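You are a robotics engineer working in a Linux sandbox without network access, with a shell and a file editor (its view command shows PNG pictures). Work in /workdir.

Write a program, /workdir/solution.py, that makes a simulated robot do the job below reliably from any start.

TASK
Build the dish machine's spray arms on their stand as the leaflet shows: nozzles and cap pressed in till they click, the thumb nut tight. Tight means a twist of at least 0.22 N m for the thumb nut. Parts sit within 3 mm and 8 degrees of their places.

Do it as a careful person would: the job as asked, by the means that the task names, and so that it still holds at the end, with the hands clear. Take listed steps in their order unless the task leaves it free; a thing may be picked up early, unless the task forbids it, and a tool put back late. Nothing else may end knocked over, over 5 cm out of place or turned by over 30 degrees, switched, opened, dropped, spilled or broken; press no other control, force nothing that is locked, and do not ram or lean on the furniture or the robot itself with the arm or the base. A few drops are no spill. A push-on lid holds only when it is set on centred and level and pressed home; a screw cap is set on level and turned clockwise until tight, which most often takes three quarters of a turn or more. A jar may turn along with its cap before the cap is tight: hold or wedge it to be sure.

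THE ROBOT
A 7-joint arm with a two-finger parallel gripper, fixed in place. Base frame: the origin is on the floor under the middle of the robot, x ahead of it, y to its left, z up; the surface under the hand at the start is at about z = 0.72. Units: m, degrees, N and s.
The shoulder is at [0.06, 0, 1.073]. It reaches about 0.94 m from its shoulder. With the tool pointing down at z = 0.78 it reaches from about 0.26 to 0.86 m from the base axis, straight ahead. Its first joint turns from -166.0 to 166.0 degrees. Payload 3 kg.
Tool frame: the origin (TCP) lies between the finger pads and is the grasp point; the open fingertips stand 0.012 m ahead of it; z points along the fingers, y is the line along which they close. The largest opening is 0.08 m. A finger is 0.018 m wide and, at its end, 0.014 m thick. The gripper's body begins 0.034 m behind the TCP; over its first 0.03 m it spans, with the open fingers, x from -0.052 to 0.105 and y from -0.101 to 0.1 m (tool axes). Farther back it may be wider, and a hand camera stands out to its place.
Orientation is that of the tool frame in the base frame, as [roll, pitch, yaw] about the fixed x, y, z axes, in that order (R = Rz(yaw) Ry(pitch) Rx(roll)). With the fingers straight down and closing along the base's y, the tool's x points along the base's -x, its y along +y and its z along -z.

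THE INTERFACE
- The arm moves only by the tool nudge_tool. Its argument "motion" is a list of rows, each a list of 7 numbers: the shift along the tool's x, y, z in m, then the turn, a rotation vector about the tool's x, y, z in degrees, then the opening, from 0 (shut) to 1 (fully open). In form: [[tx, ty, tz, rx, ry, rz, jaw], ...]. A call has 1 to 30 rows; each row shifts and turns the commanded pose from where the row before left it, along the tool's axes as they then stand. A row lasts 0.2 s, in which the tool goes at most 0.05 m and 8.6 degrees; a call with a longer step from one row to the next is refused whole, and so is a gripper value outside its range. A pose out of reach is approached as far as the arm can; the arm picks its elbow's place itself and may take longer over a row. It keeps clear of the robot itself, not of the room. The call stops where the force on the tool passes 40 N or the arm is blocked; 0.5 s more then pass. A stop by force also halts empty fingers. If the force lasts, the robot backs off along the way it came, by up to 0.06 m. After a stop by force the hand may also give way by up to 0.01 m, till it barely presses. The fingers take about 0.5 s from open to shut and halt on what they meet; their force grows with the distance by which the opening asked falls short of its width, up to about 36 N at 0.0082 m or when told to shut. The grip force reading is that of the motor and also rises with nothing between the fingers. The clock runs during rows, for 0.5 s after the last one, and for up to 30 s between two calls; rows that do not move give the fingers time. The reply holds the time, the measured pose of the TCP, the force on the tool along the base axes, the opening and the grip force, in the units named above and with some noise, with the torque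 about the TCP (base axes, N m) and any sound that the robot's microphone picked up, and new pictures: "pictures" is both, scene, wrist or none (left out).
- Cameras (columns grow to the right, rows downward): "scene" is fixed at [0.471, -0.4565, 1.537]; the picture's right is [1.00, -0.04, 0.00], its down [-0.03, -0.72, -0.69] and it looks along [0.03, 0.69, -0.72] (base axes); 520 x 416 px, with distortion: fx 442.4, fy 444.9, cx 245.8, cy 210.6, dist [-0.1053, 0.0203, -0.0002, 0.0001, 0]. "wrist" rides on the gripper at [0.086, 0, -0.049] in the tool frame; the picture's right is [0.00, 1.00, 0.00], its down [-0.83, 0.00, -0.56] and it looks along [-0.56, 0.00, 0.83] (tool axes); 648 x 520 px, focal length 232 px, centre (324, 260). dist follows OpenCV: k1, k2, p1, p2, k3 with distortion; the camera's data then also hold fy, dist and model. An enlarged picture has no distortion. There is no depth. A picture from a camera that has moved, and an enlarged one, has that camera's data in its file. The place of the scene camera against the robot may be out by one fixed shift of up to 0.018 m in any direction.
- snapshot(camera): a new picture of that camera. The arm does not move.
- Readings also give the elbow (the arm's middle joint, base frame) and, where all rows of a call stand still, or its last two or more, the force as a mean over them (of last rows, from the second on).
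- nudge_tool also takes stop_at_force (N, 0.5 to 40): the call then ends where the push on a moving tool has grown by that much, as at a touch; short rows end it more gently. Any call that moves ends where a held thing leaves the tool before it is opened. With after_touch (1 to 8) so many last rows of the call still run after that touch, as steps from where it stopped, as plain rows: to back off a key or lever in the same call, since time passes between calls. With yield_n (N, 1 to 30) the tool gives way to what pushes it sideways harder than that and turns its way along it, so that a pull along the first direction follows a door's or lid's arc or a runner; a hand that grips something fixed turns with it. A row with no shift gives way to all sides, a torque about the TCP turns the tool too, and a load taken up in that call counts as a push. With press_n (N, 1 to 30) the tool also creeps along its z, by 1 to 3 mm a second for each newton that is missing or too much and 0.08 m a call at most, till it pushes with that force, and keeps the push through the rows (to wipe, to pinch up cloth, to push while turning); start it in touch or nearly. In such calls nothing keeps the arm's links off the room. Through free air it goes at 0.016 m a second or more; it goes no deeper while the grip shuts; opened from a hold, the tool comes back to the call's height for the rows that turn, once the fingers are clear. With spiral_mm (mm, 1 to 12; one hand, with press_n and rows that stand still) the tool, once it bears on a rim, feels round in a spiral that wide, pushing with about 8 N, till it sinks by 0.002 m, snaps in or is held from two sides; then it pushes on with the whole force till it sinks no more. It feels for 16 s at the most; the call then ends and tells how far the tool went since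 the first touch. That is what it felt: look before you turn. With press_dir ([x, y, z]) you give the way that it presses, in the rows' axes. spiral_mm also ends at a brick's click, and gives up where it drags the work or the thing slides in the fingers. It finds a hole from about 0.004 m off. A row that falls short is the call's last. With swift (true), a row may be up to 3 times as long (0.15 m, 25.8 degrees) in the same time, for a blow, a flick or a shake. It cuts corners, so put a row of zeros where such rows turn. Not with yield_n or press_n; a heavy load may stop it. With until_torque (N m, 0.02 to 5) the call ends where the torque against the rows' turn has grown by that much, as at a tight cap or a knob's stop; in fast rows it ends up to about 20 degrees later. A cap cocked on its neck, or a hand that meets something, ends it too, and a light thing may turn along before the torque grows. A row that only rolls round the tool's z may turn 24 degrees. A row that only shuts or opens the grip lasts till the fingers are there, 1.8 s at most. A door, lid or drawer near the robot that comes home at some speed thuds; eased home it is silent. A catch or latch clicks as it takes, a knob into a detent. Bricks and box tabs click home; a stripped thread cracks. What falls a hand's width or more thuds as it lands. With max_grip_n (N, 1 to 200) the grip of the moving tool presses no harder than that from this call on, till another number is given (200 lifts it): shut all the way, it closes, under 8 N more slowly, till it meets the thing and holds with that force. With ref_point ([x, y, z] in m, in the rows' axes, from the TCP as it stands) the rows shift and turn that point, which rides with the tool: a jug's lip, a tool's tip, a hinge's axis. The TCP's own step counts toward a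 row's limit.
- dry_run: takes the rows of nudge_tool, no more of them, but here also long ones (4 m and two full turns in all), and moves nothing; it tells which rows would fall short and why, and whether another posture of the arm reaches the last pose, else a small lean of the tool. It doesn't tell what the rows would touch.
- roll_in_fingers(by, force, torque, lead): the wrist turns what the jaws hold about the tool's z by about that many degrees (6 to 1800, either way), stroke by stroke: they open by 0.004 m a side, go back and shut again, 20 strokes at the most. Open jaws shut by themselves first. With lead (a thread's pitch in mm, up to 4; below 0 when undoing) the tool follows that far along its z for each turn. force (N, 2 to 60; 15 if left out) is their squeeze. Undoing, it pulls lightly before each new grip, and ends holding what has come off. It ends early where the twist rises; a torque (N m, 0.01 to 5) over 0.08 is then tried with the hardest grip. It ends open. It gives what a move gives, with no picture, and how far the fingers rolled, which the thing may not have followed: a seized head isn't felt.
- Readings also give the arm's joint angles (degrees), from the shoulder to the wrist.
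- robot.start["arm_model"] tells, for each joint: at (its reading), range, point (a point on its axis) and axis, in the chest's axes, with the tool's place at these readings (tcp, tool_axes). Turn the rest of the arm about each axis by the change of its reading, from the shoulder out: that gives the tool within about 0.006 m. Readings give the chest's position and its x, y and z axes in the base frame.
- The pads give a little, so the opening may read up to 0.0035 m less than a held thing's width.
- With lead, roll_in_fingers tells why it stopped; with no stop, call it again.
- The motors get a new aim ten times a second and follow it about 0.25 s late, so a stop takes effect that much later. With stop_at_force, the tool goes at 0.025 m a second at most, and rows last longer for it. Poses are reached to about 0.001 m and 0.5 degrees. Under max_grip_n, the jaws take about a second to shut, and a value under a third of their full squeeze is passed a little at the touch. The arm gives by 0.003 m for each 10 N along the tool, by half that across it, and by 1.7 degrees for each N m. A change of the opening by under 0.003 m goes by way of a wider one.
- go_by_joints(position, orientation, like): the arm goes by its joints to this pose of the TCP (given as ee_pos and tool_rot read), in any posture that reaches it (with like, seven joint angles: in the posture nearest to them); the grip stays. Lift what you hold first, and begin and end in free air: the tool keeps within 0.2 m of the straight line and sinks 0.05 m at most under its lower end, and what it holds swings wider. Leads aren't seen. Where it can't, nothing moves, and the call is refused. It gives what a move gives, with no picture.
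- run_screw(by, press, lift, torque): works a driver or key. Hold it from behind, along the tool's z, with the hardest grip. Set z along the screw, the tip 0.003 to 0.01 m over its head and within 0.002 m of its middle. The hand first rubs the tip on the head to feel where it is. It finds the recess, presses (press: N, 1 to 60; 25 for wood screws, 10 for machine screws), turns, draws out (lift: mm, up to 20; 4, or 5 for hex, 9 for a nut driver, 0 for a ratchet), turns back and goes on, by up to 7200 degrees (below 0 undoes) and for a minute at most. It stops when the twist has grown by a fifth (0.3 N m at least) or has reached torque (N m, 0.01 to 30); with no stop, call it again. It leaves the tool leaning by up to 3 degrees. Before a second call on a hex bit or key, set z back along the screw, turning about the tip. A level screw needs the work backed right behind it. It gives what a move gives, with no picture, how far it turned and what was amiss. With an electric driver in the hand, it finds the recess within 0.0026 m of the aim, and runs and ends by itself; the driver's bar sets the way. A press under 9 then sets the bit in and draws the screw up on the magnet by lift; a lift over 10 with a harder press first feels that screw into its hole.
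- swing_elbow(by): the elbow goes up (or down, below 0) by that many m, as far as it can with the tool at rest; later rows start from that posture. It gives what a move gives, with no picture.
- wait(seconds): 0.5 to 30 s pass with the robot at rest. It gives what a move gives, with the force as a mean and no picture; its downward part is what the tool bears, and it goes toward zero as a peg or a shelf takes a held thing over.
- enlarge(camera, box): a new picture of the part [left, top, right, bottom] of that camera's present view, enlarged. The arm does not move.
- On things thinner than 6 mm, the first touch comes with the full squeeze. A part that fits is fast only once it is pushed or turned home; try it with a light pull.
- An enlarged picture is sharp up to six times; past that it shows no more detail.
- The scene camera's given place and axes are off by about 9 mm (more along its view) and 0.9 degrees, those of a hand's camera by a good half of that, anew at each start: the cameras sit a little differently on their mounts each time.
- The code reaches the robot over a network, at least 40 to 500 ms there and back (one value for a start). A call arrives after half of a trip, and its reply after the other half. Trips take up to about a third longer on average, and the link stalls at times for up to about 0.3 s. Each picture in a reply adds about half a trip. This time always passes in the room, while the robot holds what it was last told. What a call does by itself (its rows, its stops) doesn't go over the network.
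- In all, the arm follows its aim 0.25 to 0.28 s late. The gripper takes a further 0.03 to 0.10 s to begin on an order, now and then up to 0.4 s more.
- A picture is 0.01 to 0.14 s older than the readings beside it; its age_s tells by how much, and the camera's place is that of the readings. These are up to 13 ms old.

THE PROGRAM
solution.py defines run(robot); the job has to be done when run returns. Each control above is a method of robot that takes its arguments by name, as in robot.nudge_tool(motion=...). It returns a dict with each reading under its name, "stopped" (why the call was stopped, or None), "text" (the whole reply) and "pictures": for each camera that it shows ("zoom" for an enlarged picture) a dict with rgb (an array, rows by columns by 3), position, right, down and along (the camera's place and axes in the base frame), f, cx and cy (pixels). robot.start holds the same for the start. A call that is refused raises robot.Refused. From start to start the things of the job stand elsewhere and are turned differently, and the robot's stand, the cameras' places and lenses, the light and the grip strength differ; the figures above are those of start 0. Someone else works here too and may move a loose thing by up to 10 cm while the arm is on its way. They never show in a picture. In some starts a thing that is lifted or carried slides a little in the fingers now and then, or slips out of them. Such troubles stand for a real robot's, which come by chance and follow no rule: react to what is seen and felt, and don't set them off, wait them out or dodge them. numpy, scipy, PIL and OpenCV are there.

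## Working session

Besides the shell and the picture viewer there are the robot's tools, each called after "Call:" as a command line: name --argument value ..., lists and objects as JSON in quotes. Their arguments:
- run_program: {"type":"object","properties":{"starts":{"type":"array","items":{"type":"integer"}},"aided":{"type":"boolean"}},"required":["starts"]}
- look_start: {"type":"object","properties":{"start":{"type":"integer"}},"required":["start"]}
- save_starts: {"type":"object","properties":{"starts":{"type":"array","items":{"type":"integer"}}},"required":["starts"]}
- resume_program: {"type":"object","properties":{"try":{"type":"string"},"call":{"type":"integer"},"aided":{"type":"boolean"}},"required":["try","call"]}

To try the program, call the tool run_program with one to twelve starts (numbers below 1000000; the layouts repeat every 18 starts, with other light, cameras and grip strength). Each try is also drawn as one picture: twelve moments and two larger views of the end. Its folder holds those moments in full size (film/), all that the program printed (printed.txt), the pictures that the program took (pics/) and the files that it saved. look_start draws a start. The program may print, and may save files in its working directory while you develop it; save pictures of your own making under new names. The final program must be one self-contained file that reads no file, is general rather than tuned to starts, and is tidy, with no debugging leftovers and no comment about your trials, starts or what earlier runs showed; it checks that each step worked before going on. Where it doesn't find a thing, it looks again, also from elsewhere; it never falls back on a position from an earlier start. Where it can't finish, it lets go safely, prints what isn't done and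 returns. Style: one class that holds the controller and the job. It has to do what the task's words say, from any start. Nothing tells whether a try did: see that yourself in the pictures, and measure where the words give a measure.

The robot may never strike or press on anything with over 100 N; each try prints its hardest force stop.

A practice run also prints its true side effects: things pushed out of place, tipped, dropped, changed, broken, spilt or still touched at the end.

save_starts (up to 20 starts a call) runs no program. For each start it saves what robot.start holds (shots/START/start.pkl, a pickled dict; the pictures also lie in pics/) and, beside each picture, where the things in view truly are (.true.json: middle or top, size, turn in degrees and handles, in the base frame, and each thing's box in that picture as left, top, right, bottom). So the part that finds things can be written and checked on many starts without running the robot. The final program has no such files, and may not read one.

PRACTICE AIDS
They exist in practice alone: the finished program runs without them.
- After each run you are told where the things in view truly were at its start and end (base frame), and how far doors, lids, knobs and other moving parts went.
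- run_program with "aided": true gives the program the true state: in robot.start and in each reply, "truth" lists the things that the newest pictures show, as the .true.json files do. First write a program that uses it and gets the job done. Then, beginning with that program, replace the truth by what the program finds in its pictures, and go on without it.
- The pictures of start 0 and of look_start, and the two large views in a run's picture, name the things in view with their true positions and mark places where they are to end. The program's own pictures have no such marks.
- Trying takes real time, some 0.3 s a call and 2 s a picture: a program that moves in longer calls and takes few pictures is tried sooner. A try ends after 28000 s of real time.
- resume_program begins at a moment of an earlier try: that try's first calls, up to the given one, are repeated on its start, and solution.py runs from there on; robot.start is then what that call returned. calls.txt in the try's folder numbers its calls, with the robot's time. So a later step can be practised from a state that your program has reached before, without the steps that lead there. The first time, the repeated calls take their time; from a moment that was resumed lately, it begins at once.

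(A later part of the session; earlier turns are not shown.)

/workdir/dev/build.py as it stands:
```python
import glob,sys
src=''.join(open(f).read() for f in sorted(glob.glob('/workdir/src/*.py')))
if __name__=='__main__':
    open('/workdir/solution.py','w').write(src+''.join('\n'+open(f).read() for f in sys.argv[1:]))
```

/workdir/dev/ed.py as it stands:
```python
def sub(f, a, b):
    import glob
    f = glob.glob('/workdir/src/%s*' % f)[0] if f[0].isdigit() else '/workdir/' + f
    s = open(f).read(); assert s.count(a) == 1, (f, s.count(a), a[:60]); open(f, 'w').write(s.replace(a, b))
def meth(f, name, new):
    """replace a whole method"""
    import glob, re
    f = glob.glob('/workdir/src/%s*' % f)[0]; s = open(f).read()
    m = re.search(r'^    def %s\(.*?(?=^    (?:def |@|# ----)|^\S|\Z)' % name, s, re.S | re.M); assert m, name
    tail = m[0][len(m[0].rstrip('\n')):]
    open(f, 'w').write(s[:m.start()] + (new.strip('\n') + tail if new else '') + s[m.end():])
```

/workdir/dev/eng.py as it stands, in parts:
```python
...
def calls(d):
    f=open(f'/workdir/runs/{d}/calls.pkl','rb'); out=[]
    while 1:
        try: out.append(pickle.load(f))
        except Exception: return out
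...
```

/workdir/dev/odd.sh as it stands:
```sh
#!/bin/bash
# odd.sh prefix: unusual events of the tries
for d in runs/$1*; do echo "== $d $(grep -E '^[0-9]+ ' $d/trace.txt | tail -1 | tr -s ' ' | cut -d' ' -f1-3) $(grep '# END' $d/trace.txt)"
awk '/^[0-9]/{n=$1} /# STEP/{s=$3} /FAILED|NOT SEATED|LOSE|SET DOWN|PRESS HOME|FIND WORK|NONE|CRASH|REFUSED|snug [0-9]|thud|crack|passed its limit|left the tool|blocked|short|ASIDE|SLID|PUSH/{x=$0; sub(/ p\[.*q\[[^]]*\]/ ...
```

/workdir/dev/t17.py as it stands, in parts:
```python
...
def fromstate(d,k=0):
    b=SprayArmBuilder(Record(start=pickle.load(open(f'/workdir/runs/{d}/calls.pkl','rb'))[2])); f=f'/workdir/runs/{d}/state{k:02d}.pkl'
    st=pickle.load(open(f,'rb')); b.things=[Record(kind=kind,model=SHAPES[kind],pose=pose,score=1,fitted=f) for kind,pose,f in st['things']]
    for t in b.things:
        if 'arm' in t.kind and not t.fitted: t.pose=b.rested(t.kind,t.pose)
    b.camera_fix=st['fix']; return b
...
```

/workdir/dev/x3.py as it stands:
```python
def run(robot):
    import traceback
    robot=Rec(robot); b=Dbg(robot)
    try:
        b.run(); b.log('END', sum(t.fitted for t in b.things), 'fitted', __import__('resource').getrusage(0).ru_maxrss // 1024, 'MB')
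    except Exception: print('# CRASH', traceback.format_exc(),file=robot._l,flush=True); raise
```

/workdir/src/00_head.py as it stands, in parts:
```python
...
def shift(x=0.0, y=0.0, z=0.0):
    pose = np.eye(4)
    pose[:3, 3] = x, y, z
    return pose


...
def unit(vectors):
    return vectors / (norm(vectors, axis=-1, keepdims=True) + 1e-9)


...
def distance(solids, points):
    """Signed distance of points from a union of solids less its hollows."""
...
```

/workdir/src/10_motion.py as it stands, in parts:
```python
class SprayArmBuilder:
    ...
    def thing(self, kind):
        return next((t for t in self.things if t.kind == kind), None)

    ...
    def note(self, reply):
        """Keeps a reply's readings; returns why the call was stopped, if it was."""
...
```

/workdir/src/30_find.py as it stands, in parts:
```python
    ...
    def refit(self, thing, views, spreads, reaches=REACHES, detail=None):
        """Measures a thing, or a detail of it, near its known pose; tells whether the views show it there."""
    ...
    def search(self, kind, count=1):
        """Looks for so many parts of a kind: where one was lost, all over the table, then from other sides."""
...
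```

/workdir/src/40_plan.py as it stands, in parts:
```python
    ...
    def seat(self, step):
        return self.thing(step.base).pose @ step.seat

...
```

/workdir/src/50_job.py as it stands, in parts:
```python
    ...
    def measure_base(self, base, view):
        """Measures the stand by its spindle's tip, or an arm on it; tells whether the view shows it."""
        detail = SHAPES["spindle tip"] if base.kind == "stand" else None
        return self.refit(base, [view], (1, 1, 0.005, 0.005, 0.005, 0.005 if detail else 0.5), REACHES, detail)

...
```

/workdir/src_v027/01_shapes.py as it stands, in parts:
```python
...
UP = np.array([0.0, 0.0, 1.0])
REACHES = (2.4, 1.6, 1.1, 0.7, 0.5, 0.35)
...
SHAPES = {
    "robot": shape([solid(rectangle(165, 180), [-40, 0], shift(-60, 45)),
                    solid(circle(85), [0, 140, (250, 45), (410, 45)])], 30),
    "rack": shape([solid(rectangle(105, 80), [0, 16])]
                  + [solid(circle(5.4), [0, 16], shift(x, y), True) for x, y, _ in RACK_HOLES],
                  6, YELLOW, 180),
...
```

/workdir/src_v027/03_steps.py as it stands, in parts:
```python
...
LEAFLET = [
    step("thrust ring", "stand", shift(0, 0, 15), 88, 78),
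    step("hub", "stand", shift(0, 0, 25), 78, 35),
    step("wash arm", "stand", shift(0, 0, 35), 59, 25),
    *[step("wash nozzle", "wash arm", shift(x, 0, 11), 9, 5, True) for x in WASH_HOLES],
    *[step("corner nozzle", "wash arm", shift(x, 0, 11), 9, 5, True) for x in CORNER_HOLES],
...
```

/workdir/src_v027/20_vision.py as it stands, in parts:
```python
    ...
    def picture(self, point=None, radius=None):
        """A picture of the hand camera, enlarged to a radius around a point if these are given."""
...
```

View /workdir/tmp/m.png

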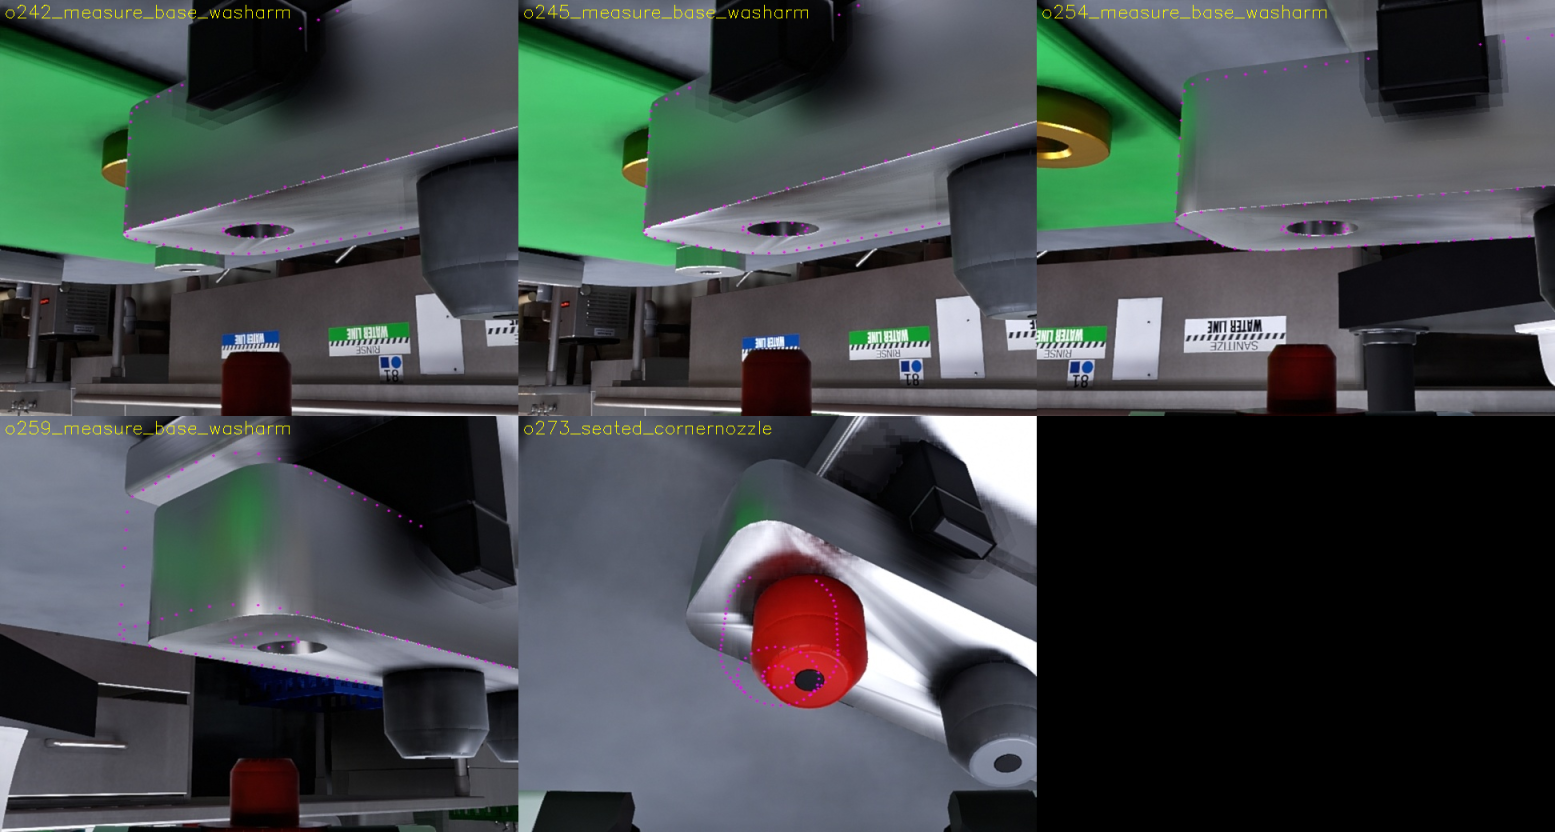

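```bash
cd /workdir && cat > dev/t28.py <<'E'
# replay first measure_base of every step with other priors; error of the aim against where the tool ended
exec(open('/workdir/dev/t17.py').read().split("if __name__")[0])
import re
def f(l,k): return np.array(re.search(r' %s\[([^\]]*)\]'%k,l).group(1).split(),float)
out=[]
for d in sys.argv[1:]:
    L=open(f'/workdir/runs/{d}/trace.txt').read().split('# STEP')[1:]
    C=calls(d)
    for k,blk in enumerate(L):
        ls=blk.splitlines(); mb=[i for i,l in enumerate(ls) if 'refit measure_base' in l]; ins=[i for i,l in enumerate(ls) if '# insert' in l]
        if len(mb)!=1 or len(ins)!=1 or ' OK ' not in ls[ins[0]]: continue
        n=int(ls[mb[0]-1].split()[0]); aim=np.array(re.search(r'# aim \[([^\]]*)\]',blk).group(1).split(),float); end=f(ls[ins[0]-1],'p')
        b=fromstate(d,k); st=LEAFLET[k]; base=b.thing(st.base)
        b.note([c[2] for c in C[:n] if isinstance(c[2],dict) and 'ee_pos' in c[2]][-1])
        G=[c for c in C if not isinstance(c[2],str)]
        b.note([c[2] for c in G[:n] if 'ee_pos' in c[2]][-1]); b.robot=Record(enlarge=lambda **kw:G[n][2])
        view=b.picture(np.zeros(3)+500,30); p0=base.pose.copy(); res=[]
        for zs in (0.005,0.25,0.5,1.5):
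            base.pose=p0.copy(); detail=SHAPES['spindle tip'] if base.kind=='stand' else None
            b.refit(base,[view],(1,1,zs,0.005,0.005,0.005 if detail else 0.5),REACHES,detail); res.append(np.r_[b.seat(st)[:3,3],base.score])
        res=np.array(res); ax=unit(b.tool[:3,0]*(1,1,0)); ay=np.cross(UP,ax)
        err=aim+res[:,:3]-res[0,:3]-end
        out.append((d,k,st.kind,np.degrees(np.arcsin(b.tool[2,0])),err@ax,err@ay,res[:,2]-res[0,2],res[:,3]))
pickle.dump(out,open('/workdir/tmp/t28_%s.pkl'%sys.argv[1],'wb'))
E
rm -f tmp/t28_*; ls runs | grep -E '^0(29|30|31)_' | OMP_NUM_THREADS=1 xargs -P 2 -n 3 python3 dev/t28.py
cat > tmp/s.py <<'E'
import pickle,glob,numpy as np,collections
np.set_printoptions(precision=2,suppress=True,linewidth=200)
R=sum([pickle.load(open(f,'rb')) for f in glob.glob('/workdir/tmp/t28_*')],[])
G=collections.defaultdict(list)
for r in R: G[(r[2].replace('corner','wash'),int(round(r[3]/20)*20))].append(r)
for k,v in sorted(G.items()):
    x=np.array([r[4] for r in v]); print(k,len(v),'mean',x.mean(0),'sd',x.std(0),'max',abs(x).max(0),'dz',np.array([r[6] for r in v]).mean(0)[1:],'sc',np.array([r[7] for r in v]).mean(0))
E
python3 tmp/s.py
```

```text
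('cap', -20) 1 mean [-0.69 -0.53 -0.3   0.  ] sd [0. 0. 0. 0.] max [0.69 0.53 0.3  0.  ] dz [0.09 0.22 0.38] sc [0.77 0.77 0.77 0.77]
('cap', 0) 21 mean [-0.03 -0.    0.06  0.25] sd [0.41 0.39 0.35 0.34] max [0.9 0.9 0.9 0.9] dz [0.03 0.1  0.29] sc [0.69 0.69 0.69 0.69]
('cap', 20) 2 mean [0.06 0.08 0.11 0.27] sd [0.08 0.07 0.04 0.02] max [0.14 0.14 0.16 0.29] dz [0.02 0.08 0.41] sc [0.69 0.69 0.69 0.68]
('collar', -40) 1 mean [0.77 1.07 1.45 1.8 ] sd [0. 0. 0. 0.] max [0.77 1.07 1.45 1.8 ] dz [0.13 0.3  0.46] sc [0.7  0.71 0.71 0.71]
('collar', 0) 21 mean [0.02 0.03 0.06 0.13] sd [0.23 0.22 0.23 0.32] max [0.51 0.53 0.58 0.79] dz [0.01 0.04 0.12] sc [0.71 0.71 0.71 0.72]
('collar', 20) 2 mean [-0.16 -0.16 -0.16 -0.17] sd [0.18 0.19 0.2  0.27] max [0.34 0.35 0.37 0.44] dz [-0.   -0.01 -0.02] sc [0.76 0.76 0.76 0.76]
('hub', 0) 23 mean [0.29 0.29 0.31 0.36] sd [0.34 0.33 0.33 0.34] max [0.74 0.74 0.74 0.84] dz [0.01 0.03 0.13] sc [0.74 0.74 0.74 0.74]
('hub', 20) 1 mean [-0.06 -0.06 -0.07 -0.07] sd [0. 0. 0. 0.] max [0.06 0.06 0.07 0.07] dz [-0.   -0.01 -0.03] sc [0.79 0.78 0.79 0.79]
('rinse arm', 0) 21 mean [-0.09 -0.03  0.1   0.45] sd [0.36 0.36 0.37 0.4 ] max [0.8  0.74 0.69 1.22] dz [0.07 0.23 0.64] sc [0.79 0.79 0.79 0.79]
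('rinse nozzle', -40) 2 mean [ 0.05  0.3  -0.29 -0.75] sd [0.13 0.68 0.38 0.03] max [0.18 0.98 0.67 0.79] dz [-0.34 -0.5  -0.61] sc [0.63 0.69 0.73 0.75]
('rinse nozzle', -20) 1 mean [-0.09 -0.5  -1.17 -1.99] sd [0. 0. 0. 0.] max [0.09 0.5  1.17 1.99] dz [-0.19 -0.48 -0.82] sc [0.65 0.66 0.73 0.78]
('rinse nozzle', 0) 86 mean [ 0.39  0.33  0.13 -0.62] sd [0.35 0.36 0.4  0.53] max [1.22 1.2  1.15 1.81] dz [-0.07 -0.29 -1.17] sc [0.66 0.66 0.68 0.73]
('rinse nozzle', 20) 3 mean [0.56 0.58 0.51 0.15] sd [0.09 0.12 0.07 0.21] max [0.67 0.74 0.58 0.39] dz [-0.03 -0.11 -0.89] sc [0.62 0.63 0.63 0.66]
('spacer', 0) 20 mean [-0.09 -0.06 -0.01  0.18] sd [0.52 0.52 0.5  0.47] max [1.57 1.55 1.5  1.28] dz [0.03 0.1  0.35] sc [0.7 0.7 0.7 0.7]
('spacer', 20) 4 mean [-0.15 -0.14 -0.12 -0.01] sd [0.25 0.24 0.24 0.23] max [0.39 0.37 0.34 0.27] dz [0.02 0.06 0.25] sc [0.75 0.75 0.75 0.74]
('thrust ring', 0) 23 mean [0.25 0.26 0.26 0.25] sd [0.33 0.31 0.29 0.32] max [0.84 0.81 0.77 0.78] dz [ 0.    0.   -0.04] sc [0.72 0.72 0.72 0.72]
('thumb nut', 0) 23 mean [-0.36 -0.33 -0.27 -0.08] sd [0.35 0.34 0.31 0.24] max [0.84 0.8  0.72 0.5 ] dz [0.03 0.1  0.33] sc [0.75 0.75 0.75 0.75]
('thumb nut', 20) 1 mean [0.6  0.63 0.7  1.01] sd [0. 0. 0. 0.] max [0.6  0.63 0.7  1.01] dz [0.04 0.16 0.7 ] sc [0.68 0.68 0.68 0.68]
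('wash arm', 20) 6 mean [-0.41 -0.41 -0.41 -0.44] sd [0.44 0.44 0.44 0.43] max [0.97 0.97 0.98 1.  ] dz [-0.   -0.02 -0.12] sc [0.78 0.78 0.78 0.78]
('wash arm', 40) 18 mean [-0.6  -0.59 -0.59 -0.56] sd [0.71 0.71 0.71 0.7 ] max [1.2  1.19 1.16 1.18] dz [0.01 0.04 0.18] sc [0.76 0.76 0.76 0.77]
('wash nozzle', -40) 12 mean [-0.19  0.11  0.15  0.16] sd [0.37 0.45 0.53 0.56] max [0.82 1.11 1.32 1.4 ] dz [0.14 0.15 0.15] sc [0.78 0.83 0.84 0.84]
('wash nozzle', -20) 9 mean [0.13 0.24 0.37 0.46] sd [0.42 0.37 0.38 0.42] max [0.88 0.76 1.27 1.55] dz [0.08 0.18 0.24] sc [0.82 0.83 0.84 0.84]
('wash nozzle', 0) 162 mean [0.04 0.08 0.15 0.23] sd [0.33 0.33 0.34 0.39] max [1.19 1.23 1.29 1.37] dz [0.05 0.14 0.23] sc [0.77 0.78 0.78 0.78]
('wash nozzle', 20) 4 mean [ 0.04  0.03  0.02 -0.02] sd [0.08 0.07 0.05 0.12] max [0.1  0.09 0.1  0.21] dz [-0.01 -0.04 -0.1 ] sc [0.71 0.71 0.71 0.71]
('wash nozzle', 40) 2 mean [0.58 0.58 0.56 0.52] sd [0.06 0.06 0.06 0.05] max [0.64 0.64 0.62 0.57] dz [-0.02 -0.06 -0.2 ] sc [0.62 0.62 0.62 0.62]
('wash nozzle', 60) 1 mean [-0.22 -0.16 -0.15 -0.15] sd [0. 0. 0. 0.] max [0.22 0.16 0.15 0.15] dz [-0.01 -0.02 -0.09] sc [0.43 0.44 0.44 0.44]
```

```bash
cd /workdir && sed -e "s/if len(mb)!=1 or len(ins)!=1 or ' OK ' not in ls\[ins\[0\]\]: continue/if len(mb)==1: continue/" -e "s/^        out.append.*/        print(d,k,st.kind,'tilt %.0f'%np.degrees(np.arcsin(b.tool[2,0])),'move along',(res[:,:3]-(p0@st.seat)[:3,3])@ax,'z',res[:,2]-res[0,2],res[:,3])/" -e '$d' dev/t28.py > tmp/t28b.py; ls runs | grep -E '^0(27|28|29|30|31)_' | OMP_NUM_THREADS=1 xargs -P 2 -n 3 python3 tmp/t28b.py
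```

```text
027_start65 12 rinse arm tilt -0 move along [-0.64 -0.57 -0.41  0.04] z [0.   0.09 0.29 0.84] [0.79 0.79 0.79 0.8 ]
028_start76 12 rinse arm tilt 0 move along [0.06 0.12 0.25 0.6 ] z [0.   0.06 0.21 0.61] [0.78 0.78 0.79 0.79]
027_start71 1 hub tilt -0 move along [0.28 0.29 0.33 0.48] z [0.   0.02 0.08 0.33] [0.73 0.73 0.73 0.72]
028_start80 13 collar tilt 0 move along [-0.14 -0.12 -0.05  0.22] z [0.   0.03 0.12 0.45] [0.81 0.81 0.81 0.82]
029_start83 0 thrust ring tilt -0 move along [ 0.1   0.07  0.   -0.23] z [ 0.   -0.03 -0.11 -0.37] [0.75 0.75 0.76 0.75]
029_start83 12 rinse arm tilt 0 move along [-0.09 -0.08 -0.04  0.07] z [0.   0.02 0.06 0.19] [0.76 0.76 0.76 0.76]
029_start83 15 rinse nozzle tilt 0 move along [ 0.61  0.56  0.42 -0.45] z [ 0.   -0.07 -0.27 -1.53] [0.64 0.64 0.65 0.7 ]
029_start83 18 rinse nozzle tilt -40 move along [2.84 1.41 0.96 0.75] z [ 0.   -0.28 -0.41 -0.47] [0.54 0.56 0.55 0.55]
030_start90 18 rinse nozzle tilt -40 move along [ 2.21  1.28  0.01 -0.7 ] z [ 0.   -0.33 -0.61 -0.76] [0.58 0.62 0.68 0.71]
030_start92 18 rinse nozzle tilt -40 move along [ 0.29  0.59 -0.16 -0.55] z [ 0.   -0.29 -0.59 -0.71] [0.58 0.7  0.75 0.77]
030_start94 12 rinse arm tilt 0 move along [-0.14 -0.07  0.09  0.55] z [0.   0.09 0.3  0.89] [0.8  0.8  0.81 0.82]
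031_start101 12 rinse arm tilt 0 move along [-0.8  -0.71 -0.51 -0.05] z [0.   0.09 0.31 0.84] [0.8 0.8 0.8 0.8]
031_start104 9 corner nozzle tilt -40 move along [-2.55 -0.56  0.29  0.57] z [0.   0.52 0.73 0.79] [0.69 0.84 0.86 0.86]
031_start104 10 corner nozzle tilt -40 move along [2.14 2.84 3.87 4.02] z [0.   0.43 0.73 0.78] [0.57 0.65 0.71 0.72]
```

```bash
cd /workdir && cat > tmp/e.py <<'E'
exec(open('/workdir/dev/ed.py').read())
meth('50','measure_base','''    def measure_base(self, base, view):
        """Measures the stand by its spindle's tip, or an arm on it; tells whether the view shows it.

        The height gives a little in the fit, or a low view would read an error in it as one in distance.
        """
        detail, height = SHAPES["spindle tip"] if base.kind == "stand" else None, base.pose[2, 3]
        there = self.refit(base, [view], (1, 1, 0.5, 0.005, 0.005, 0.005 if detail else 0.5), REACHES, detail)
        base.pose = shift(0, 0, height - base.pose[2, 3]) @ base.pose
        return there
''')
E
python3 tmp/e.py; python3 dev/build.py dev/rec.py dev/x3.py; rm -rf runs/00* runs/01*; du -sh runs
```

```text
11G	runs
```

Call:
run_program --starts '[103,105,106,108,110,117,120,122]'

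```text
start 103: the program ran to its end; ended at 861 s after 530 calls; force stops 0; side effects: none; picture: runs/032_start103/film.png
truly, at the start (base frame, m): spindle stand middle [0.478, -0.09, 0.785], turned -90.0 degrees; thrust ring middle [0.601, -0.004, 0.725], turned -131.0 degrees; square hub middle [0.478, 0.287, 0.763], turned 133.0 degrees; long wash arm middle [0.313, -0.097, 0.73], turned -90.0 degrees; square spacer middle [0.579, 0.265, 0.74], turned 48.0 degrees; short rinse arm middle [0.463, 0.376, 0.735], turned -177.0 degrees; bronze collar middle [0.246, 0.125, 0.725], turned -168.0 degrees; thumb nut middle [0.463, 0.119, 0.728], turned -27.0 degrees; spindle cap middle [0.277, 0.39, 0.729], turned 84.0 degrees; wash nozzle middle [0.274, -0.433, 0.732], turned 7.0 degrees; wash nozzle middle [0.401, -0.223, 0.732], turned -153.0 degrees; wash nozzle middle [0.24, -0.065, 0.732], turned -156.0 degrees; wash nozzle middle [0.617, -0.273, 0.732], turned 10.0 degrees; wash nozzle middle [0.443, -0.575, 0.732], turned -112.0 degrees; wash nozzle middle [0.607, -0.469, 0.732], turned 148.0 degrees; corner nozzle middle [0.585, -0.227, 0.732], turned 2.0 degrees
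truly, at the end (base frame, m): spindle stand middle [0.478, -0.09, 0.785], turned -90.0 degrees; long wash arm middle [0.478, -0.09, 0.765], turned -90.0 degrees; square spacer middle [0.478, -0.09, 0.787], turned -2.0 degrees; short rinse arm middle [0.478, -0.09, 0.806], turned 177.0 degrees; bronze collar middle [0.478, -0.09, 0.819], turned 132.0 degrees; thumb nut middle [0.478, -0.09, 0.832], turned 178.0 degrees; spindle cap middle [0.478, -0.09, 0.85], turned -16.0 degrees; wash nozzle middle [0.478, -0.181, 0.778], turned 79.0 degrees; wash nozzle middle [0.478, -0.142, 0.778], turned 165.0 degrees; wash nozzle middle [0.478, 0.04, 0.778], turned -179.0 degrees; wash nozzle middle [0.478, -0.038, 0.778], turned 92.0 degrees; wash nozzle middle [0.478, 0.001, 0.778], turned -124.0 degrees; wash nozzle middle [0.478, -0.22, 0.778], turned 144.0 degrees; corner nozzle middle [0.478, -0.259, 0.778], turned -15.0 degrees; corner nozzle middle [0.478, 0.079, 0.778], turned -160.0 degrees; rinse nozzle middle [0.533, -0.093, 0.817], turned -107.0 degrees
The spray arms are built.

start 105: the program ran to its end; ended at 930 s after 513 calls; force stops 0; side effects: none; picture: runs/032_start105/film.png
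truly, at the start (base frame, m): spindle stand middle [0.363, 0.348, 0.785], turned -45.0 degrees; thrust ring middle [0.025, 0.417, 0.729], turned 132.0 degrees; square hub middle [0.124, 0.5, 0.763], turned 74.0 degrees; long wash arm middle [0.246, 0.26, 0.73], turned -45.0 degrees; square spacer middle [0.071, 0.55, 0.74], turned 150.0 degrees; short rinse arm middle [-0.008, 0.605, 0.736], turned 41.0 degrees; bronze collar middle [0.007, 0.518, 0.733], turned -52.0 degrees; thumb nut middle [0.219, 0.637, 0.736], turned 128.0 degrees; spindle cap middle [-0.001, 0.763, 0.729], turned 135.0 degrees; wash nozzle middle [0.637, 0.023, 0.732], turned 174.0 degrees; wash nozzle middle [0.417, 0.196, 0.729], turned 27.0 degrees; wash nozzle middle [0.549, 0.327, 0.732], turned 148.0 degrees; wash nozzle middle [0.398, 0.191, 0.732], turned 161.0 degrees; wash nozzle middle [0.488, -0.017, 0.732], turned -49.0 degrees; wash nozzle middle [0.306, 0.131, 0.732], turned -53.0 degrees; corner nozzle middle [0.344, 0.07, 0.732], turned -43.0 degrees
truly, at the end (base frame, m): spindle stand middle [0.362, 0.348, 0.785], turned -45.0 degrees; long wash arm middle [0.362, 0.348, 0.765], turned -45.0 degrees; square spacer middle [0.362, 0.348, 0.787], turned 133.0 degrees; short rinse arm middle [0.362, 0.348, 0.806], turned 41.0 degrees; bronze collar middle [0.363, 0.348, 0.819], turned -59.0 degrees; thumb nut middle [0.362, 0.348, 0.832], turned 62.0 degrees; spindle cap middle [0.362, 0.348, 0.85], turned 14.0 degrees; wash nozzle middle [0.325, 0.384, 0.778], turned -4.0 degrees; wash nozzle middle [0.27, 0.439, 0.778], turned -150.0 degrees; wash nozzle middle [0.399, 0.311, 0.778], turned 125.0 degrees; wash nozzle middle [0.298, 0.412, 0.778], turned -134.0 degrees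; wash nozzle middle [0.427, 0.284, 0.778], turned 37.0 degrees; wash nozzle middle [0.454, 0.256, 0.778], turned -80.0 degrees; corner nozzle middle [0.242, 0.467, 0.778], turned -55.0 degrees; corner nozzle middle [0.482, 0.229, 0.778], turned -32.0 degrees; rinse nozzle middle [0.437, 0.414, 0.817], turned 14.0 degrees
The spray arms are built.

start 106: the program ran to its end; ended at 784 s after 490 calls; force stops 0; side effects: none; picture: runs/032_start106/film.png
truly, at the start (base frame, m): spindle stand middle [0.403, 0.447, 0.785], turned -43.0 degrees; thrust ring middle [0.105, 0.6, 0.733], turned -103.0 degrees; square hub middle [0.063, 0.47, 0.759], turned -91.0 degrees; long wash arm middle [0.283, 0.312, 0.73], turned -45.0 degrees; square spacer middle [0.231, 0.666, 0.74], turned 8.0 degrees; short rinse arm middle [0.081, 0.68, 0.736], turned 45.0 degrees; bronze collar middle [-0.016, 0.528, 0.725], turned -14.0 degrees; thumb nut middle [0.438, 0.556, 0.728], turned -150.0 degrees; spindle cap middle [0.181, 0.833, 0.729], turned -158.0 degrees; wash nozzle middle [0.327, 0.194, 0.732], turned 145.0 degrees; wash nozzle middle [0.513, 0.01, 0.732], turned -58.0 degrees; wash nozzle middle [0.382, 0.142, 0.732], turned -142.0 degrees; wash nozzle middle [0.6, 0.349, 0.732], turned 144.0 degrees; wash nozzle middle [0.67, 0.032, 0.732], turned 86.0 degrees; wash nozzle middle [0.448, 0.236, 0.732], turned -84.0 degrees; corner nozzle middle [0.694, 0.248, 0.732], turned 21.0 degrees
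truly, at the end (base frame, m): spindle stand middle [0.403, 0.447, 0.785], turned -43.0 degrees; long wash arm middle [0.403, 0.447, 0.765], turned -43.0 degrees; square spacer middle [0.403, 0.447, 0.787], turned -44.0 degrees; short rinse arm middle [0.404, 0.447, 0.806], turned 45.0 degrees; bronze collar middle [0.403, 0.447, 0.819], turned -15.0 degrees; thumb nut middle [0.403, 0.447, 0.832], turned 89.0 degrees; spindle cap middle [0.403, 0.447, 0.85], turned 170.0 degrees; wash nozzle middle [0.498, 0.358, 0.778], turned 122.0 degrees; wash nozzle middle [0.309, 0.536, 0.778], turned 76.0 degrees; wash nozzle middle [0.469, 0.384, 0.778], turned -93.0 degrees; wash nozzle middle [0.365, 0.483, 0.778], turned -82.0 degrees; wash nozzle middle [0.337, 0.509, 0.778], turned 131.0 degrees; wash nozzle middle [0.441, 0.411, 0.778], turned -159.0 degrees; corner nozzle middle [0.526, 0.331, 0.778], turned 51.0 degrees; corner nozzle middle [0.28, 0.563, 0.778], turned -88.0 degrees; rinse nozzle middle [0.475, 0.517, 0.817], turned -66.0 degrees
The spray arms are built.

start 108: the program ran to its end; ended at 1012 s after 542 calls; force stops 0; side effects: none; picture: runs/032_start108/film.png
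truly, at the start (base frame, m): spindle stand middle [0.471, 0.339, 0.785], turned -45.0 degrees; thrust ring middle [0.086, 0.473, 0.733], turned 105.0 degrees; square hub middle [0.206, 0.417, 0.763], turned 20.0 degrees; long wash arm middle [0.358, 0.217, 0.73], turned -45.0 degrees; square spacer middle [0.352, 0.558, 0.74], turned -166.0 degrees; short rinse arm middle [0.146, 0.731, 0.733], turned 179.0 degrees; bronze collar middle [0.289, 0.643, 0.733], turned 163.0 degrees; thumb nut middle [0.173, 0.561, 0.736], turned 119.0 degrees; spindle cap middle [0.313, 0.462, 0.729], turned -22.0 degrees; wash nozzle middle [0.645, 0.39, 0.732], turned -150.0 degrees; wash nozzle middle [0.422, 0.077, 0.732], turned -136.0 degrees; wash nozzle middle [0.655, -0.092, 0.732], turned -144.0 degrees; wash nozzle middle [0.762, 0.206, 0.729], turned 168.0 degrees; wash nozzle middle [0.875, 0.138, 0.732], turned 112.0 degrees; wash nozzle middle [0.853, 0.012, 0.732], turned 40.0 degrees; corner nozzle middle [0.55, -0.052, 0.732], turned -140.0 degrees
truly, at the end (base frame, m): spindle stand middle [0.471, 0.339, 0.785], turned -45.0 degrees; thrust ring middle [0.471, 0.339, 0.74], turned 0.0 degrees; square hub middle [0.471, 0.339, 0.779], turned -47.0 degrees; long wash arm middle [0.471, 0.339, 0.765], turned -45.0 degrees; square spacer middle [0.471, 0.339, 0.787], turned 134.0 degrees; short rinse arm middle [0.471, 0.339, 0.806], turned 42.0 degrees; bronze collar middle [0.471, 0.339, 0.819], turned 173.0 degrees; thumb nut middle [0.471, 0.339, 0.832], turned -25.0 degrees; spindle cap middle [0.471, 0.339, 0.85], turned -81.0 degrees; wash nozzle middle [0.407, 0.403, 0.778], turned -88.0 degrees; wash nozzle middle [0.508, 0.302, 0.778], turned 142.0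 degrees; wash nozzle middle [0.435, 0.375, 0.778], turned -42.0 degrees; wash nozzle middle [0.563, 0.247, 0.778], turned 136.0 degrees; wash nozzle middle [0.379, 0.43, 0.778], turned -166.0 degrees; wash nozzle middle [0.536, 0.274, 0.778], turned 46.0 degrees; corner nozzle middle [0.591, 0.219, 0.778], turned -146.0 degrees
The spray arms are built.

start 110: the program ran to its end; ended at 919 s after 526 calls; force stops 0; side effects: none; picture: runs/032_start110/film.png
truly, at the start (base frame, m): spindle stand middle [0.405, 0.375, 0.785], turned -43.0 degrees; thrust ring middle [0.415, 0.605, 0.725], turned 102.0 degrees; square hub middle [0.202, 0.489, 0.763], turned -116.0 degrees; long wash arm middle [0.316, 0.27, 0.73], turned -46.0 degrees; square spacer middle [0.113, 0.515, 0.74], turned 89.0 degrees; short rinse arm middle [0.206, 0.748, 0.736], turned -44.0 degrees; bronze collar middle [0.136, 0.445, 0.733], turned -110.0 degrees; thumb nut middle [-0.007, 0.548, 0.732], turned -143.0 degrees; spindle cap middle [0.016, 0.649, 0.729], turned 151.0 degrees; wash nozzle middle [0.756, 0.019, 0.732], turned -95.0 degrees; wash nozzle middle [0.502, 0.182, 0.732], turned -24.0 degrees; wash nozzle middle [0.372, 0.103, 0.732], turned -57.0 degrees; wash nozzle middle [0.498, 0.011, 0.732], turned -111.0 degrees; wash nozzle middle [0.772, 0.174, 0.732], turned 92.0 degrees; wash nozzle middle [0.539, 0.223, 0.732], turned 128.0 degrees; corner nozzle middle [0.55, 0.494, 0.732], turned -160.0 degrees
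truly, at the end (base frame, m): spindle stand middle [0.405, 0.375, 0.785], turned -43.0 degrees; long wash arm middle [0.405, 0.375, 0.765], turned -43.0 degrees; square spacer middle [0.405, 0.375, 0.787], turned 45.0 degrees; short rinse arm middle [0.405, 0.375, 0.806], turned -137.0 degrees; bronze collar middle [0.405, 0.375, 0.819], turned -115.0 degrees; thumb nut middle [0.405, 0.375, 0.832], turned 63.0 degrees; spindle cap middle [0.405, 0.375, 0.85], turned 157.0 degrees; wash nozzle middle [0.472, 0.313, 0.778], turned -107.0 degrees; wash nozzle middle [0.367, 0.41, 0.778], turned 140.0 degrees; wash nozzle middle [0.443, 0.339, 0.778], turned 177.0 degrees; wash nozzle middle [0.339, 0.437, 0.778], turned -50.0 degrees; wash nozzle middle [0.5, 0.286, 0.778], turned 164.0 degrees; wash nozzle middle [0.31, 0.463, 0.778], turned -158.0 degrees; corner nozzle middle [0.281, 0.49, 0.778], turned -110.0 degrees; corner nozzle middle [0.529, 0.259, 0.778], turned 128.0 degrees; rinse nozzle middle [0.333, 0.306, 0.817], turned 28.0 degrees
The spray arms are built.

start 117: the program ran to its end; ended at 965 s after 521 calls; force stops 0; side effects: none; picture: runs/032_start117/film.png
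truly, at the start (base frame, m): spindle stand middle [0.408, 0.274, 0.785], turned -50.0 degrees; thrust ring middle [0.119, 0.474, 0.733], turned 74.0 degrees; square hub middle [0.032, 0.421, 0.755], turned -66.0 degrees; long wash arm middle [0.295, 0.169, 0.73], turned -43.0 degrees; square spacer middle [0.245, 0.408, 0.737], turned -119.0 degrees; short rinse arm middle [0.078, 0.658, 0.732], turned -101.0 degrees; bronze collar middle [0.29, 0.617, 0.733], turned 93.0 degrees; thumb nut middle [0.385, 0.514, 0.728], turned 111.0 degrees; spindle cap middle [0.289, 0.522, 0.736], turned 30.0 degrees; wash nozzle middle [0.535, 0.124, 0.729], turned 47.0 degrees; wash nozzle middle [0.787, 0.103, 0.732], turned -156.0 degrees; wash nozzle middle [0.636, -0.117, 0.732], turned -75.0 degrees; wash nozzle middle [0.48, 0.454, 0.732], turned -128.0 degrees; wash nozzle middle [0.698, -0.031, 0.732], turned -1.0 degrees; wash nozzle middle [0.593, 0.299, 0.732], turned -114.0 degrees; corner nozzle middle [0.461, -0.007, 0.732], turned 10.0 degrees
truly, at the end (base frame, m): spindle stand middle [0.408, 0.274, 0.785], turned -50.0 degrees; long wash arm middle [0.408, 0.275, 0.765], turned -50.0 degrees; square spacer middle [0.408, 0.275, 0.787], turned 128.0 degrees; short rinse arm middle [0.408, 0.275, 0.806], turned -144.0 degrees; bronze collar middle [0.408, 0.274, 0.819], turned 115.0 degrees; thumb nut middle [0.408, 0.274, 0.832], turned 55.0 degrees; spindle cap middle [0.408, 0.274, 0.85], turned 29.0 degrees; wash nozzle middle [0.491, 0.175, 0.778], turned 114.0 degrees; wash nozzle middle [0.466, 0.205, 0.778], turned -66.0 degrees; wash nozzle middle [0.349, 0.344, 0.778], turned -16.0 degrees; wash nozzle middle [0.324, 0.374, 0.778], turned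 -91.0 degrees; wash nozzle middle [0.374, 0.314, 0.778], turned 83.0 degrees; wash nozzle middle [0.441, 0.235, 0.778], turned -178.0 degrees; corner nozzle middle [0.299, 0.404, 0.778], turned 0.0 degrees; corner nozzle middle [0.516, 0.145, 0.778], turned -135.0 degrees; rinse nozzle middle [0.452, 0.307, 0.817], turned 16.0 degrees
The spray arms are built.

start 120: the program ran to its end; ended at 1723 s after 648 calls; force stops 0; side effects: none; picture: runs/032_start120/film.png
truly, at the start (base frame, m): spindle stand middle [0.496, -0.172, 0.785], turned -91.0 degrees; thrust ring middle [0.602, 0.268, 0.731], turned -10.0 degrees; square hub middle [0.56, 0.152, 0.763], turned 79.0 degrees; long wash arm middle [0.314, -0.147, 0.73], turned -89.0 degrees; square spacer middle [0.581, 0.074, 0.737], turned 159.0 degrees; short rinse arm middle [0.428, 0.336, 0.733], turned 161.0 degrees; bronze collar middle [0.265, 0.137, 0.725], turned -4.0 degrees; thumb nut middle [0.334, 0.145, 0.736], turned -74.0 degrees; spindle cap middle [0.495, 0.135, 0.736], turned -63.0 degrees; wash nozzle middle [0.378, -0.572, 0.732], turned -3.0 degrees; wash nozzle middle [0.283, -0.396, 0.732], turned 48.0 degrees; wash nozzle middle [0.248, -0.282, 0.732], turned 30.0 degrees; wash nozzle middle [0.39, -0.254, 0.732], turned 5.0 degrees; wash nozzle middle [0.377, -0.307, 0.732], turned 83.0 degrees; wash nozzle middle [0.306, -0.555, 0.732], turned -180.0 degrees; corner nozzle middle [0.255, -0.417, 0.732], turned 135.0 degrees
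truly, at the end (base frame, m): spindle stand middle [0.496, -0.172, 0.785], turned -91.0 degrees; thrust ring middle [0.496, -0.172, 0.74], turned -44.0 degrees; square hub middle [0.496, -0.172, 0.779], turned -3.0 degrees; long wash arm middle [0.496, -0.172, 0.765], turned -92.0 degrees; square spacer middle [0.496, -0.172, 0.787], turned 177.0 degrees; short rinse arm middle [0.496, -0.172, 0.806], turned 175.0 degrees; bronze collar middle [0.496, -0.172, 0.819], turned -24.0 degrees; thumb nut middle [0.496, -0.172, 0.832], turned 102.0 degrees; spindle cap middle [0.495, 0.135, 0.736], turned -63.0 degrees; wash nozzle middle [0.499, -0.042, 0.778], turned 26.0 degrees; wash nozzle middle [0.492, -0.302, 0.778], turned 96.0 degrees; wash nozzle middle [0.493, -0.263, 0.778], turned 43.0 degrees; wash nozzle middle [0.494, -0.224, 0.778], turned -97.0 degrees; wash nozzle middle [0.498, -0.081, 0.778], turned 83.0 degrees; wash nozzle middle [0.497, -0.12, 0.778], turned -62.0 degrees; corner nozzle middle [0.5, -0.003, 0.778], turned 147.0 degrees
Stopped: the rinse nozzle could not be fitted. Not done: rinse nozzle, cap.

start 122: the program ran to its end; ended at 1042 s after 575 calls; force stops 0; side effects: none; picture: runs/032_start122/film.png
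truly, at the start (base frame, m): spindle stand middle [0.515, 0.428, 0.785], turned -48.0 degrees; thrust ring middle [0.222, 0.542, 0.733], turned 132.0 degrees; square hub middle [0.119, 0.518, 0.755], turned -23.0 degrees; long wash arm middle [0.393, 0.322, 0.73], turned -49.0 degrees; square spacer middle [0.385, 0.703, 0.74], turned -133.0 degrees; short rinse arm middle [0.17, 0.751, 0.734], turned 22.0 degrees; bronze collar middle [0.305, 0.586, 0.733], turned 43.0 degrees; thumb nut middle [0.158, 0.602, 0.736], turned 77.0 degrees; spindle cap middle [0.521, 0.629, 0.729], turned 107.0 degrees; wash nozzle middle [0.828, 0.279, 0.732], turned -123.0 degrees; wash nozzle middle [0.769, 0.35, 0.729], turned -69.0 degrees; wash nozzle middle [0.761, 0.072, 0.732], turned -102.0 degrees; wash nozzle middle [0.372, 0.248, 0.732], turned -125.0 degrees; wash nozzle middle [0.796, 0.365, 0.732], turned 3.0 degrees; wash nozzle middle [0.676, 0.434, 0.732], turned 158.0 degrees; corner nozzle middle [0.588, 0.048, 0.729], turned -37.0 degrees
truly, at the end (base frame, m): spindle stand middle [0.515, 0.428, 0.785], turned -48.0 degrees; long wash arm middle [0.515, 0.428, 0.765], turned -47.0 degrees; square spacer middle [0.515, 0.428, 0.787], turned -139.0 degrees; short rinse arm middle [0.516, 0.428, 0.806], turned 39.0 degrees; bronze collar middle [0.515, 0.427, 0.819], turned 27.0 degrees; thumb nut middle [0.515, 0.428, 0.832], turned -31.0 degrees; spindle cap middle [0.515, 0.428, 0.85], turned 28.0 degrees; wash nozzle middle [0.454, 0.495, 0.778], turned -139.0 degrees; wash nozzle middle [0.428, 0.524, 0.778], turned 88.0 degrees; wash nozzle middle [0.48, 0.466, 0.778], turned 88.0 degrees; wash nozzle middle [0.577, 0.361, 0.778], turned -159.0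 degrees; wash nozzle middle [0.603, 0.332, 0.778], turned 73.0 degrees; wash nozzle middle [0.551, 0.389, 0.778], turned 104.0 degrees; corner nozzle middle [0.63, 0.303, 0.778], turned -49.0 degrees; corner nozzle middle [0.401, 0.552, 0.778], turned -63.0 degrees; rinse nozzle middle [0.438, 0.365, 0.817], turned 135.0 degrees
The spray arms are built.
```

```bash
cd /workdir; ls runs | tail -3; bash dev/odd.sh 032 20
```

```text
032_start117
032_start120
032_start122
== runs/032_start103 530 1426/197 860.7    # END 20 fitted 280 MB
s14 c389  # snug 0.380
s15 c404 404 1188/170 665.6 go_by travel<line_up STOPPED:the held thing left the tool; the commanded pose is now the measured o
s15 c404  # TRAVEL FAILED [533.5 -92.7 853.7]
s15 c404  # LOSE rinse nozzle [532.9 -92. 882.1]
s15 c405 405 1192/173 668.6 go_by travel<approach LIKE[-37 47 0 91 0 42 17] STOPPED:the held thing left the tool; the commanded pose is now
s15 c405  # TRAVEL FAILED [ 616.6 -412.1 792.5]
s18 c480  # SET DOWN True
s18 c504  # PRESS HOME
== runs/032_start105 513 1514/207 930.2    # END 20 fitted 281 MB
s8 c198  # SET DOWN True
s8 c222  # PRESS HOME
s14 c412  # snug 0.457
== runs/032_start106 490 1383/195 783.6    # END 20 fitted 281 MB
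s1 c72  # plan ASIDE thumb nut 0.7s cost 1.6 grip 0.0 risk 0.0 open 14 tilt 0 lift -1 [438.3 556.3 736. ]
s1 c76  # plan ASIDE thumb nut 0.7s cost 0.2 grip 0.0 risk 0.0 open 14 tilt 0 lift -1 [438.5 556.2 736. ]
s1 c80  # SET DOWN True
s14 c387  # snug 0.473
== runs/032_start108 542 1591/239 1011.4    # END 20 fitted 281 MB
s1 c63  # LOSE hub [206.7 415.6 752.9]
s1 c64 64 575/134 156.0 go_by travel<look LIKE[ 73 -16 0 149 0 47 43] STOPPED:the held thing left the tool; the commanded pose is now the
s1 c64  # TRAVEL FAILED [180.4 400.5 990.5]
s8 c215  # SET DOWN True
s8 c238  # PRESS HOME
s14 c423  # snug 0.467
s18 c493  # SET DOWN True
s18 c516  # PRESS HOME
== runs/032_start110 526 1557/290 918.6    # END 20 fitted 282 MB
s14 c385  # snug 0.443
s18 c456  # SET DOWN True
s18 c480  # FIND WORK
s18 c500  # PRESS HOME
== runs/032_start117 521 1541/204 964.6    # END 20 fitted 283 MB
s1 c72  # plan ASIDE wash nozzle 1.3s cost 24.8 grip 24.0 risk 0.0 open 14 tilt 0 lift -1 [534. 125.2 736.5]
s1 c76  # plan ASIDE wash nozzle 1.0s cost 24.2 grip 24.0 risk 0.0 open 14 tilt 0 lift -1 [534.2 125.5 736.5]
s1 c80  # SET DOWN True
s8 c210  # SET DOWN True
s8 c233  # PRESS HOME
s14 c419  # snug 0.457
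== runs/032_start120 648 2534/883 1723.1    # END 18 fitted 282 MB
s8 c197  # SET DOWN True
s8 c222  # PRESS HOME
s14 c415  # snug 0.457
s18 c477  # plan rinse nozzle 29.0s NONE
s18 c477  # LOSE rinse nozzle [ 579.4 -228.5 720. ]
s18 c487  # plan rinse nozzle 27.8s NONE
s18 c487  # LOSE rinse nozzle [ 579.6 -228.3 720. ]
s18 c497  # plan rinse nozzle 31.2s NONE
s18 c497  # LOSE rinse nozzle [ 579.5 -228.2 720. ]
s18 c507  # plan rinse nozzle 33.6s NONE
s18 c507  # LOSE rinse nozzle [ 579.5 -228.3 720. ]
s18 c517  # plan rinse nozzle 29.7s NONE
s18 c517  # LOSE rinse nozzle [ 579.6 -228. 720. ]
s18 c527  # plan rinse nozzle 29.0s NONE
s18 c527  # LOSE rinse nozzle [ 579.6 -228.5 720. ]
s18 c537  # plan rinse nozzle 28.8s NONE
s18 c537  # LOSE rinse nozzle [ 579.6 -228.2 720. ]
s18 c547  # plan rinse nozzle 27.9s NONE
s18 c547  # LOSE rinse nozzle [ 579.6 -228.1 720. ]
s18 c557  # plan rinse nozzle 30.7s NONE
== runs/032_start122 575 1692/277 1042.0    # END 20 fitted 280 MB
s8 c195  # SET DOWN True
s8 c219  # PRESS HOME
s9 c242  # insert corner nozzle FAILED False [ 0.5 1.5 24.4] [-0.8 0.3 0.2]
s9 c253  # PRESS HOME
s10 c266  # SET DOWN True
s10 c291  # PRESS HOME
s14 c375  # insert thumb nut FAILED False [-0.6 -0.7 51.2] [-0.7 0.2 -0.6]
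s14 c452  # snug 0.333
s14 c468  # snug 0.430
```

```bash
cd /workdir && ls runs | tail -12 && cat runs/032_start120/printed.txt | head -50 && cat dev/tr.sh && cat dev/odd.sh
```

```text
031_start89
031_start97
031_start98
031_start99
032_start103
032_start105
032_start106
032_start108
032_start110
032_start117
032_start120
032_start122
Stopped: the rinse nozzle could not be fitted. Not done: rinse nozzle, cap.
#!/bin/bash
# tr.sh dir from to [pattern]: compact trace between calls
awk -v a=$2 -v b=$3 '/^[0-9]/{n=$1} n>=a&&n<=b' runs/$1/trace.txt | grep -v " None enlar\| None snaps" | grep -E "${4:-.}" | sed 's/ q\[[^]]*\]//; s/ Mz[-0-9.]*//; s/^\([0-9]*\) [0-9]*\/[0-9]* /\1 /; s/\[ */[/g; s/ *\]/]/g; s/ nudge//' | tr -s ' '
#!/bin/bash
# odd.sh prefix: unusual events of the tries
for d in runs/$1*; do echo "== $d $(grep -E '^[0-9]+ ' $d/trace.txt | tail -1 | tr -s ' ' | cut -d' ' -f1-3) $(grep '# END' $d/trace.txt)"
awk '/^[0-9]/{n=$1} /# STEP/{s=$3} /FAILED|NOT SEATED|LOSE|SET DOWN|PRESS HOME|FIND WORK|NONE|CRASH|REFUSED|snug [0-9]|thud|crack|passed its limit|left the tool|blocked|short|ASIDE|SLID|PUSH/{x=$0; sub(/ p\[.*q\[[^]]*\]/,"",x); gsub(/ +/," ",x); print "s" s, "c" n, substr(x,1,130)}' $d/trace.txt | head -${2:-14}; done
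```

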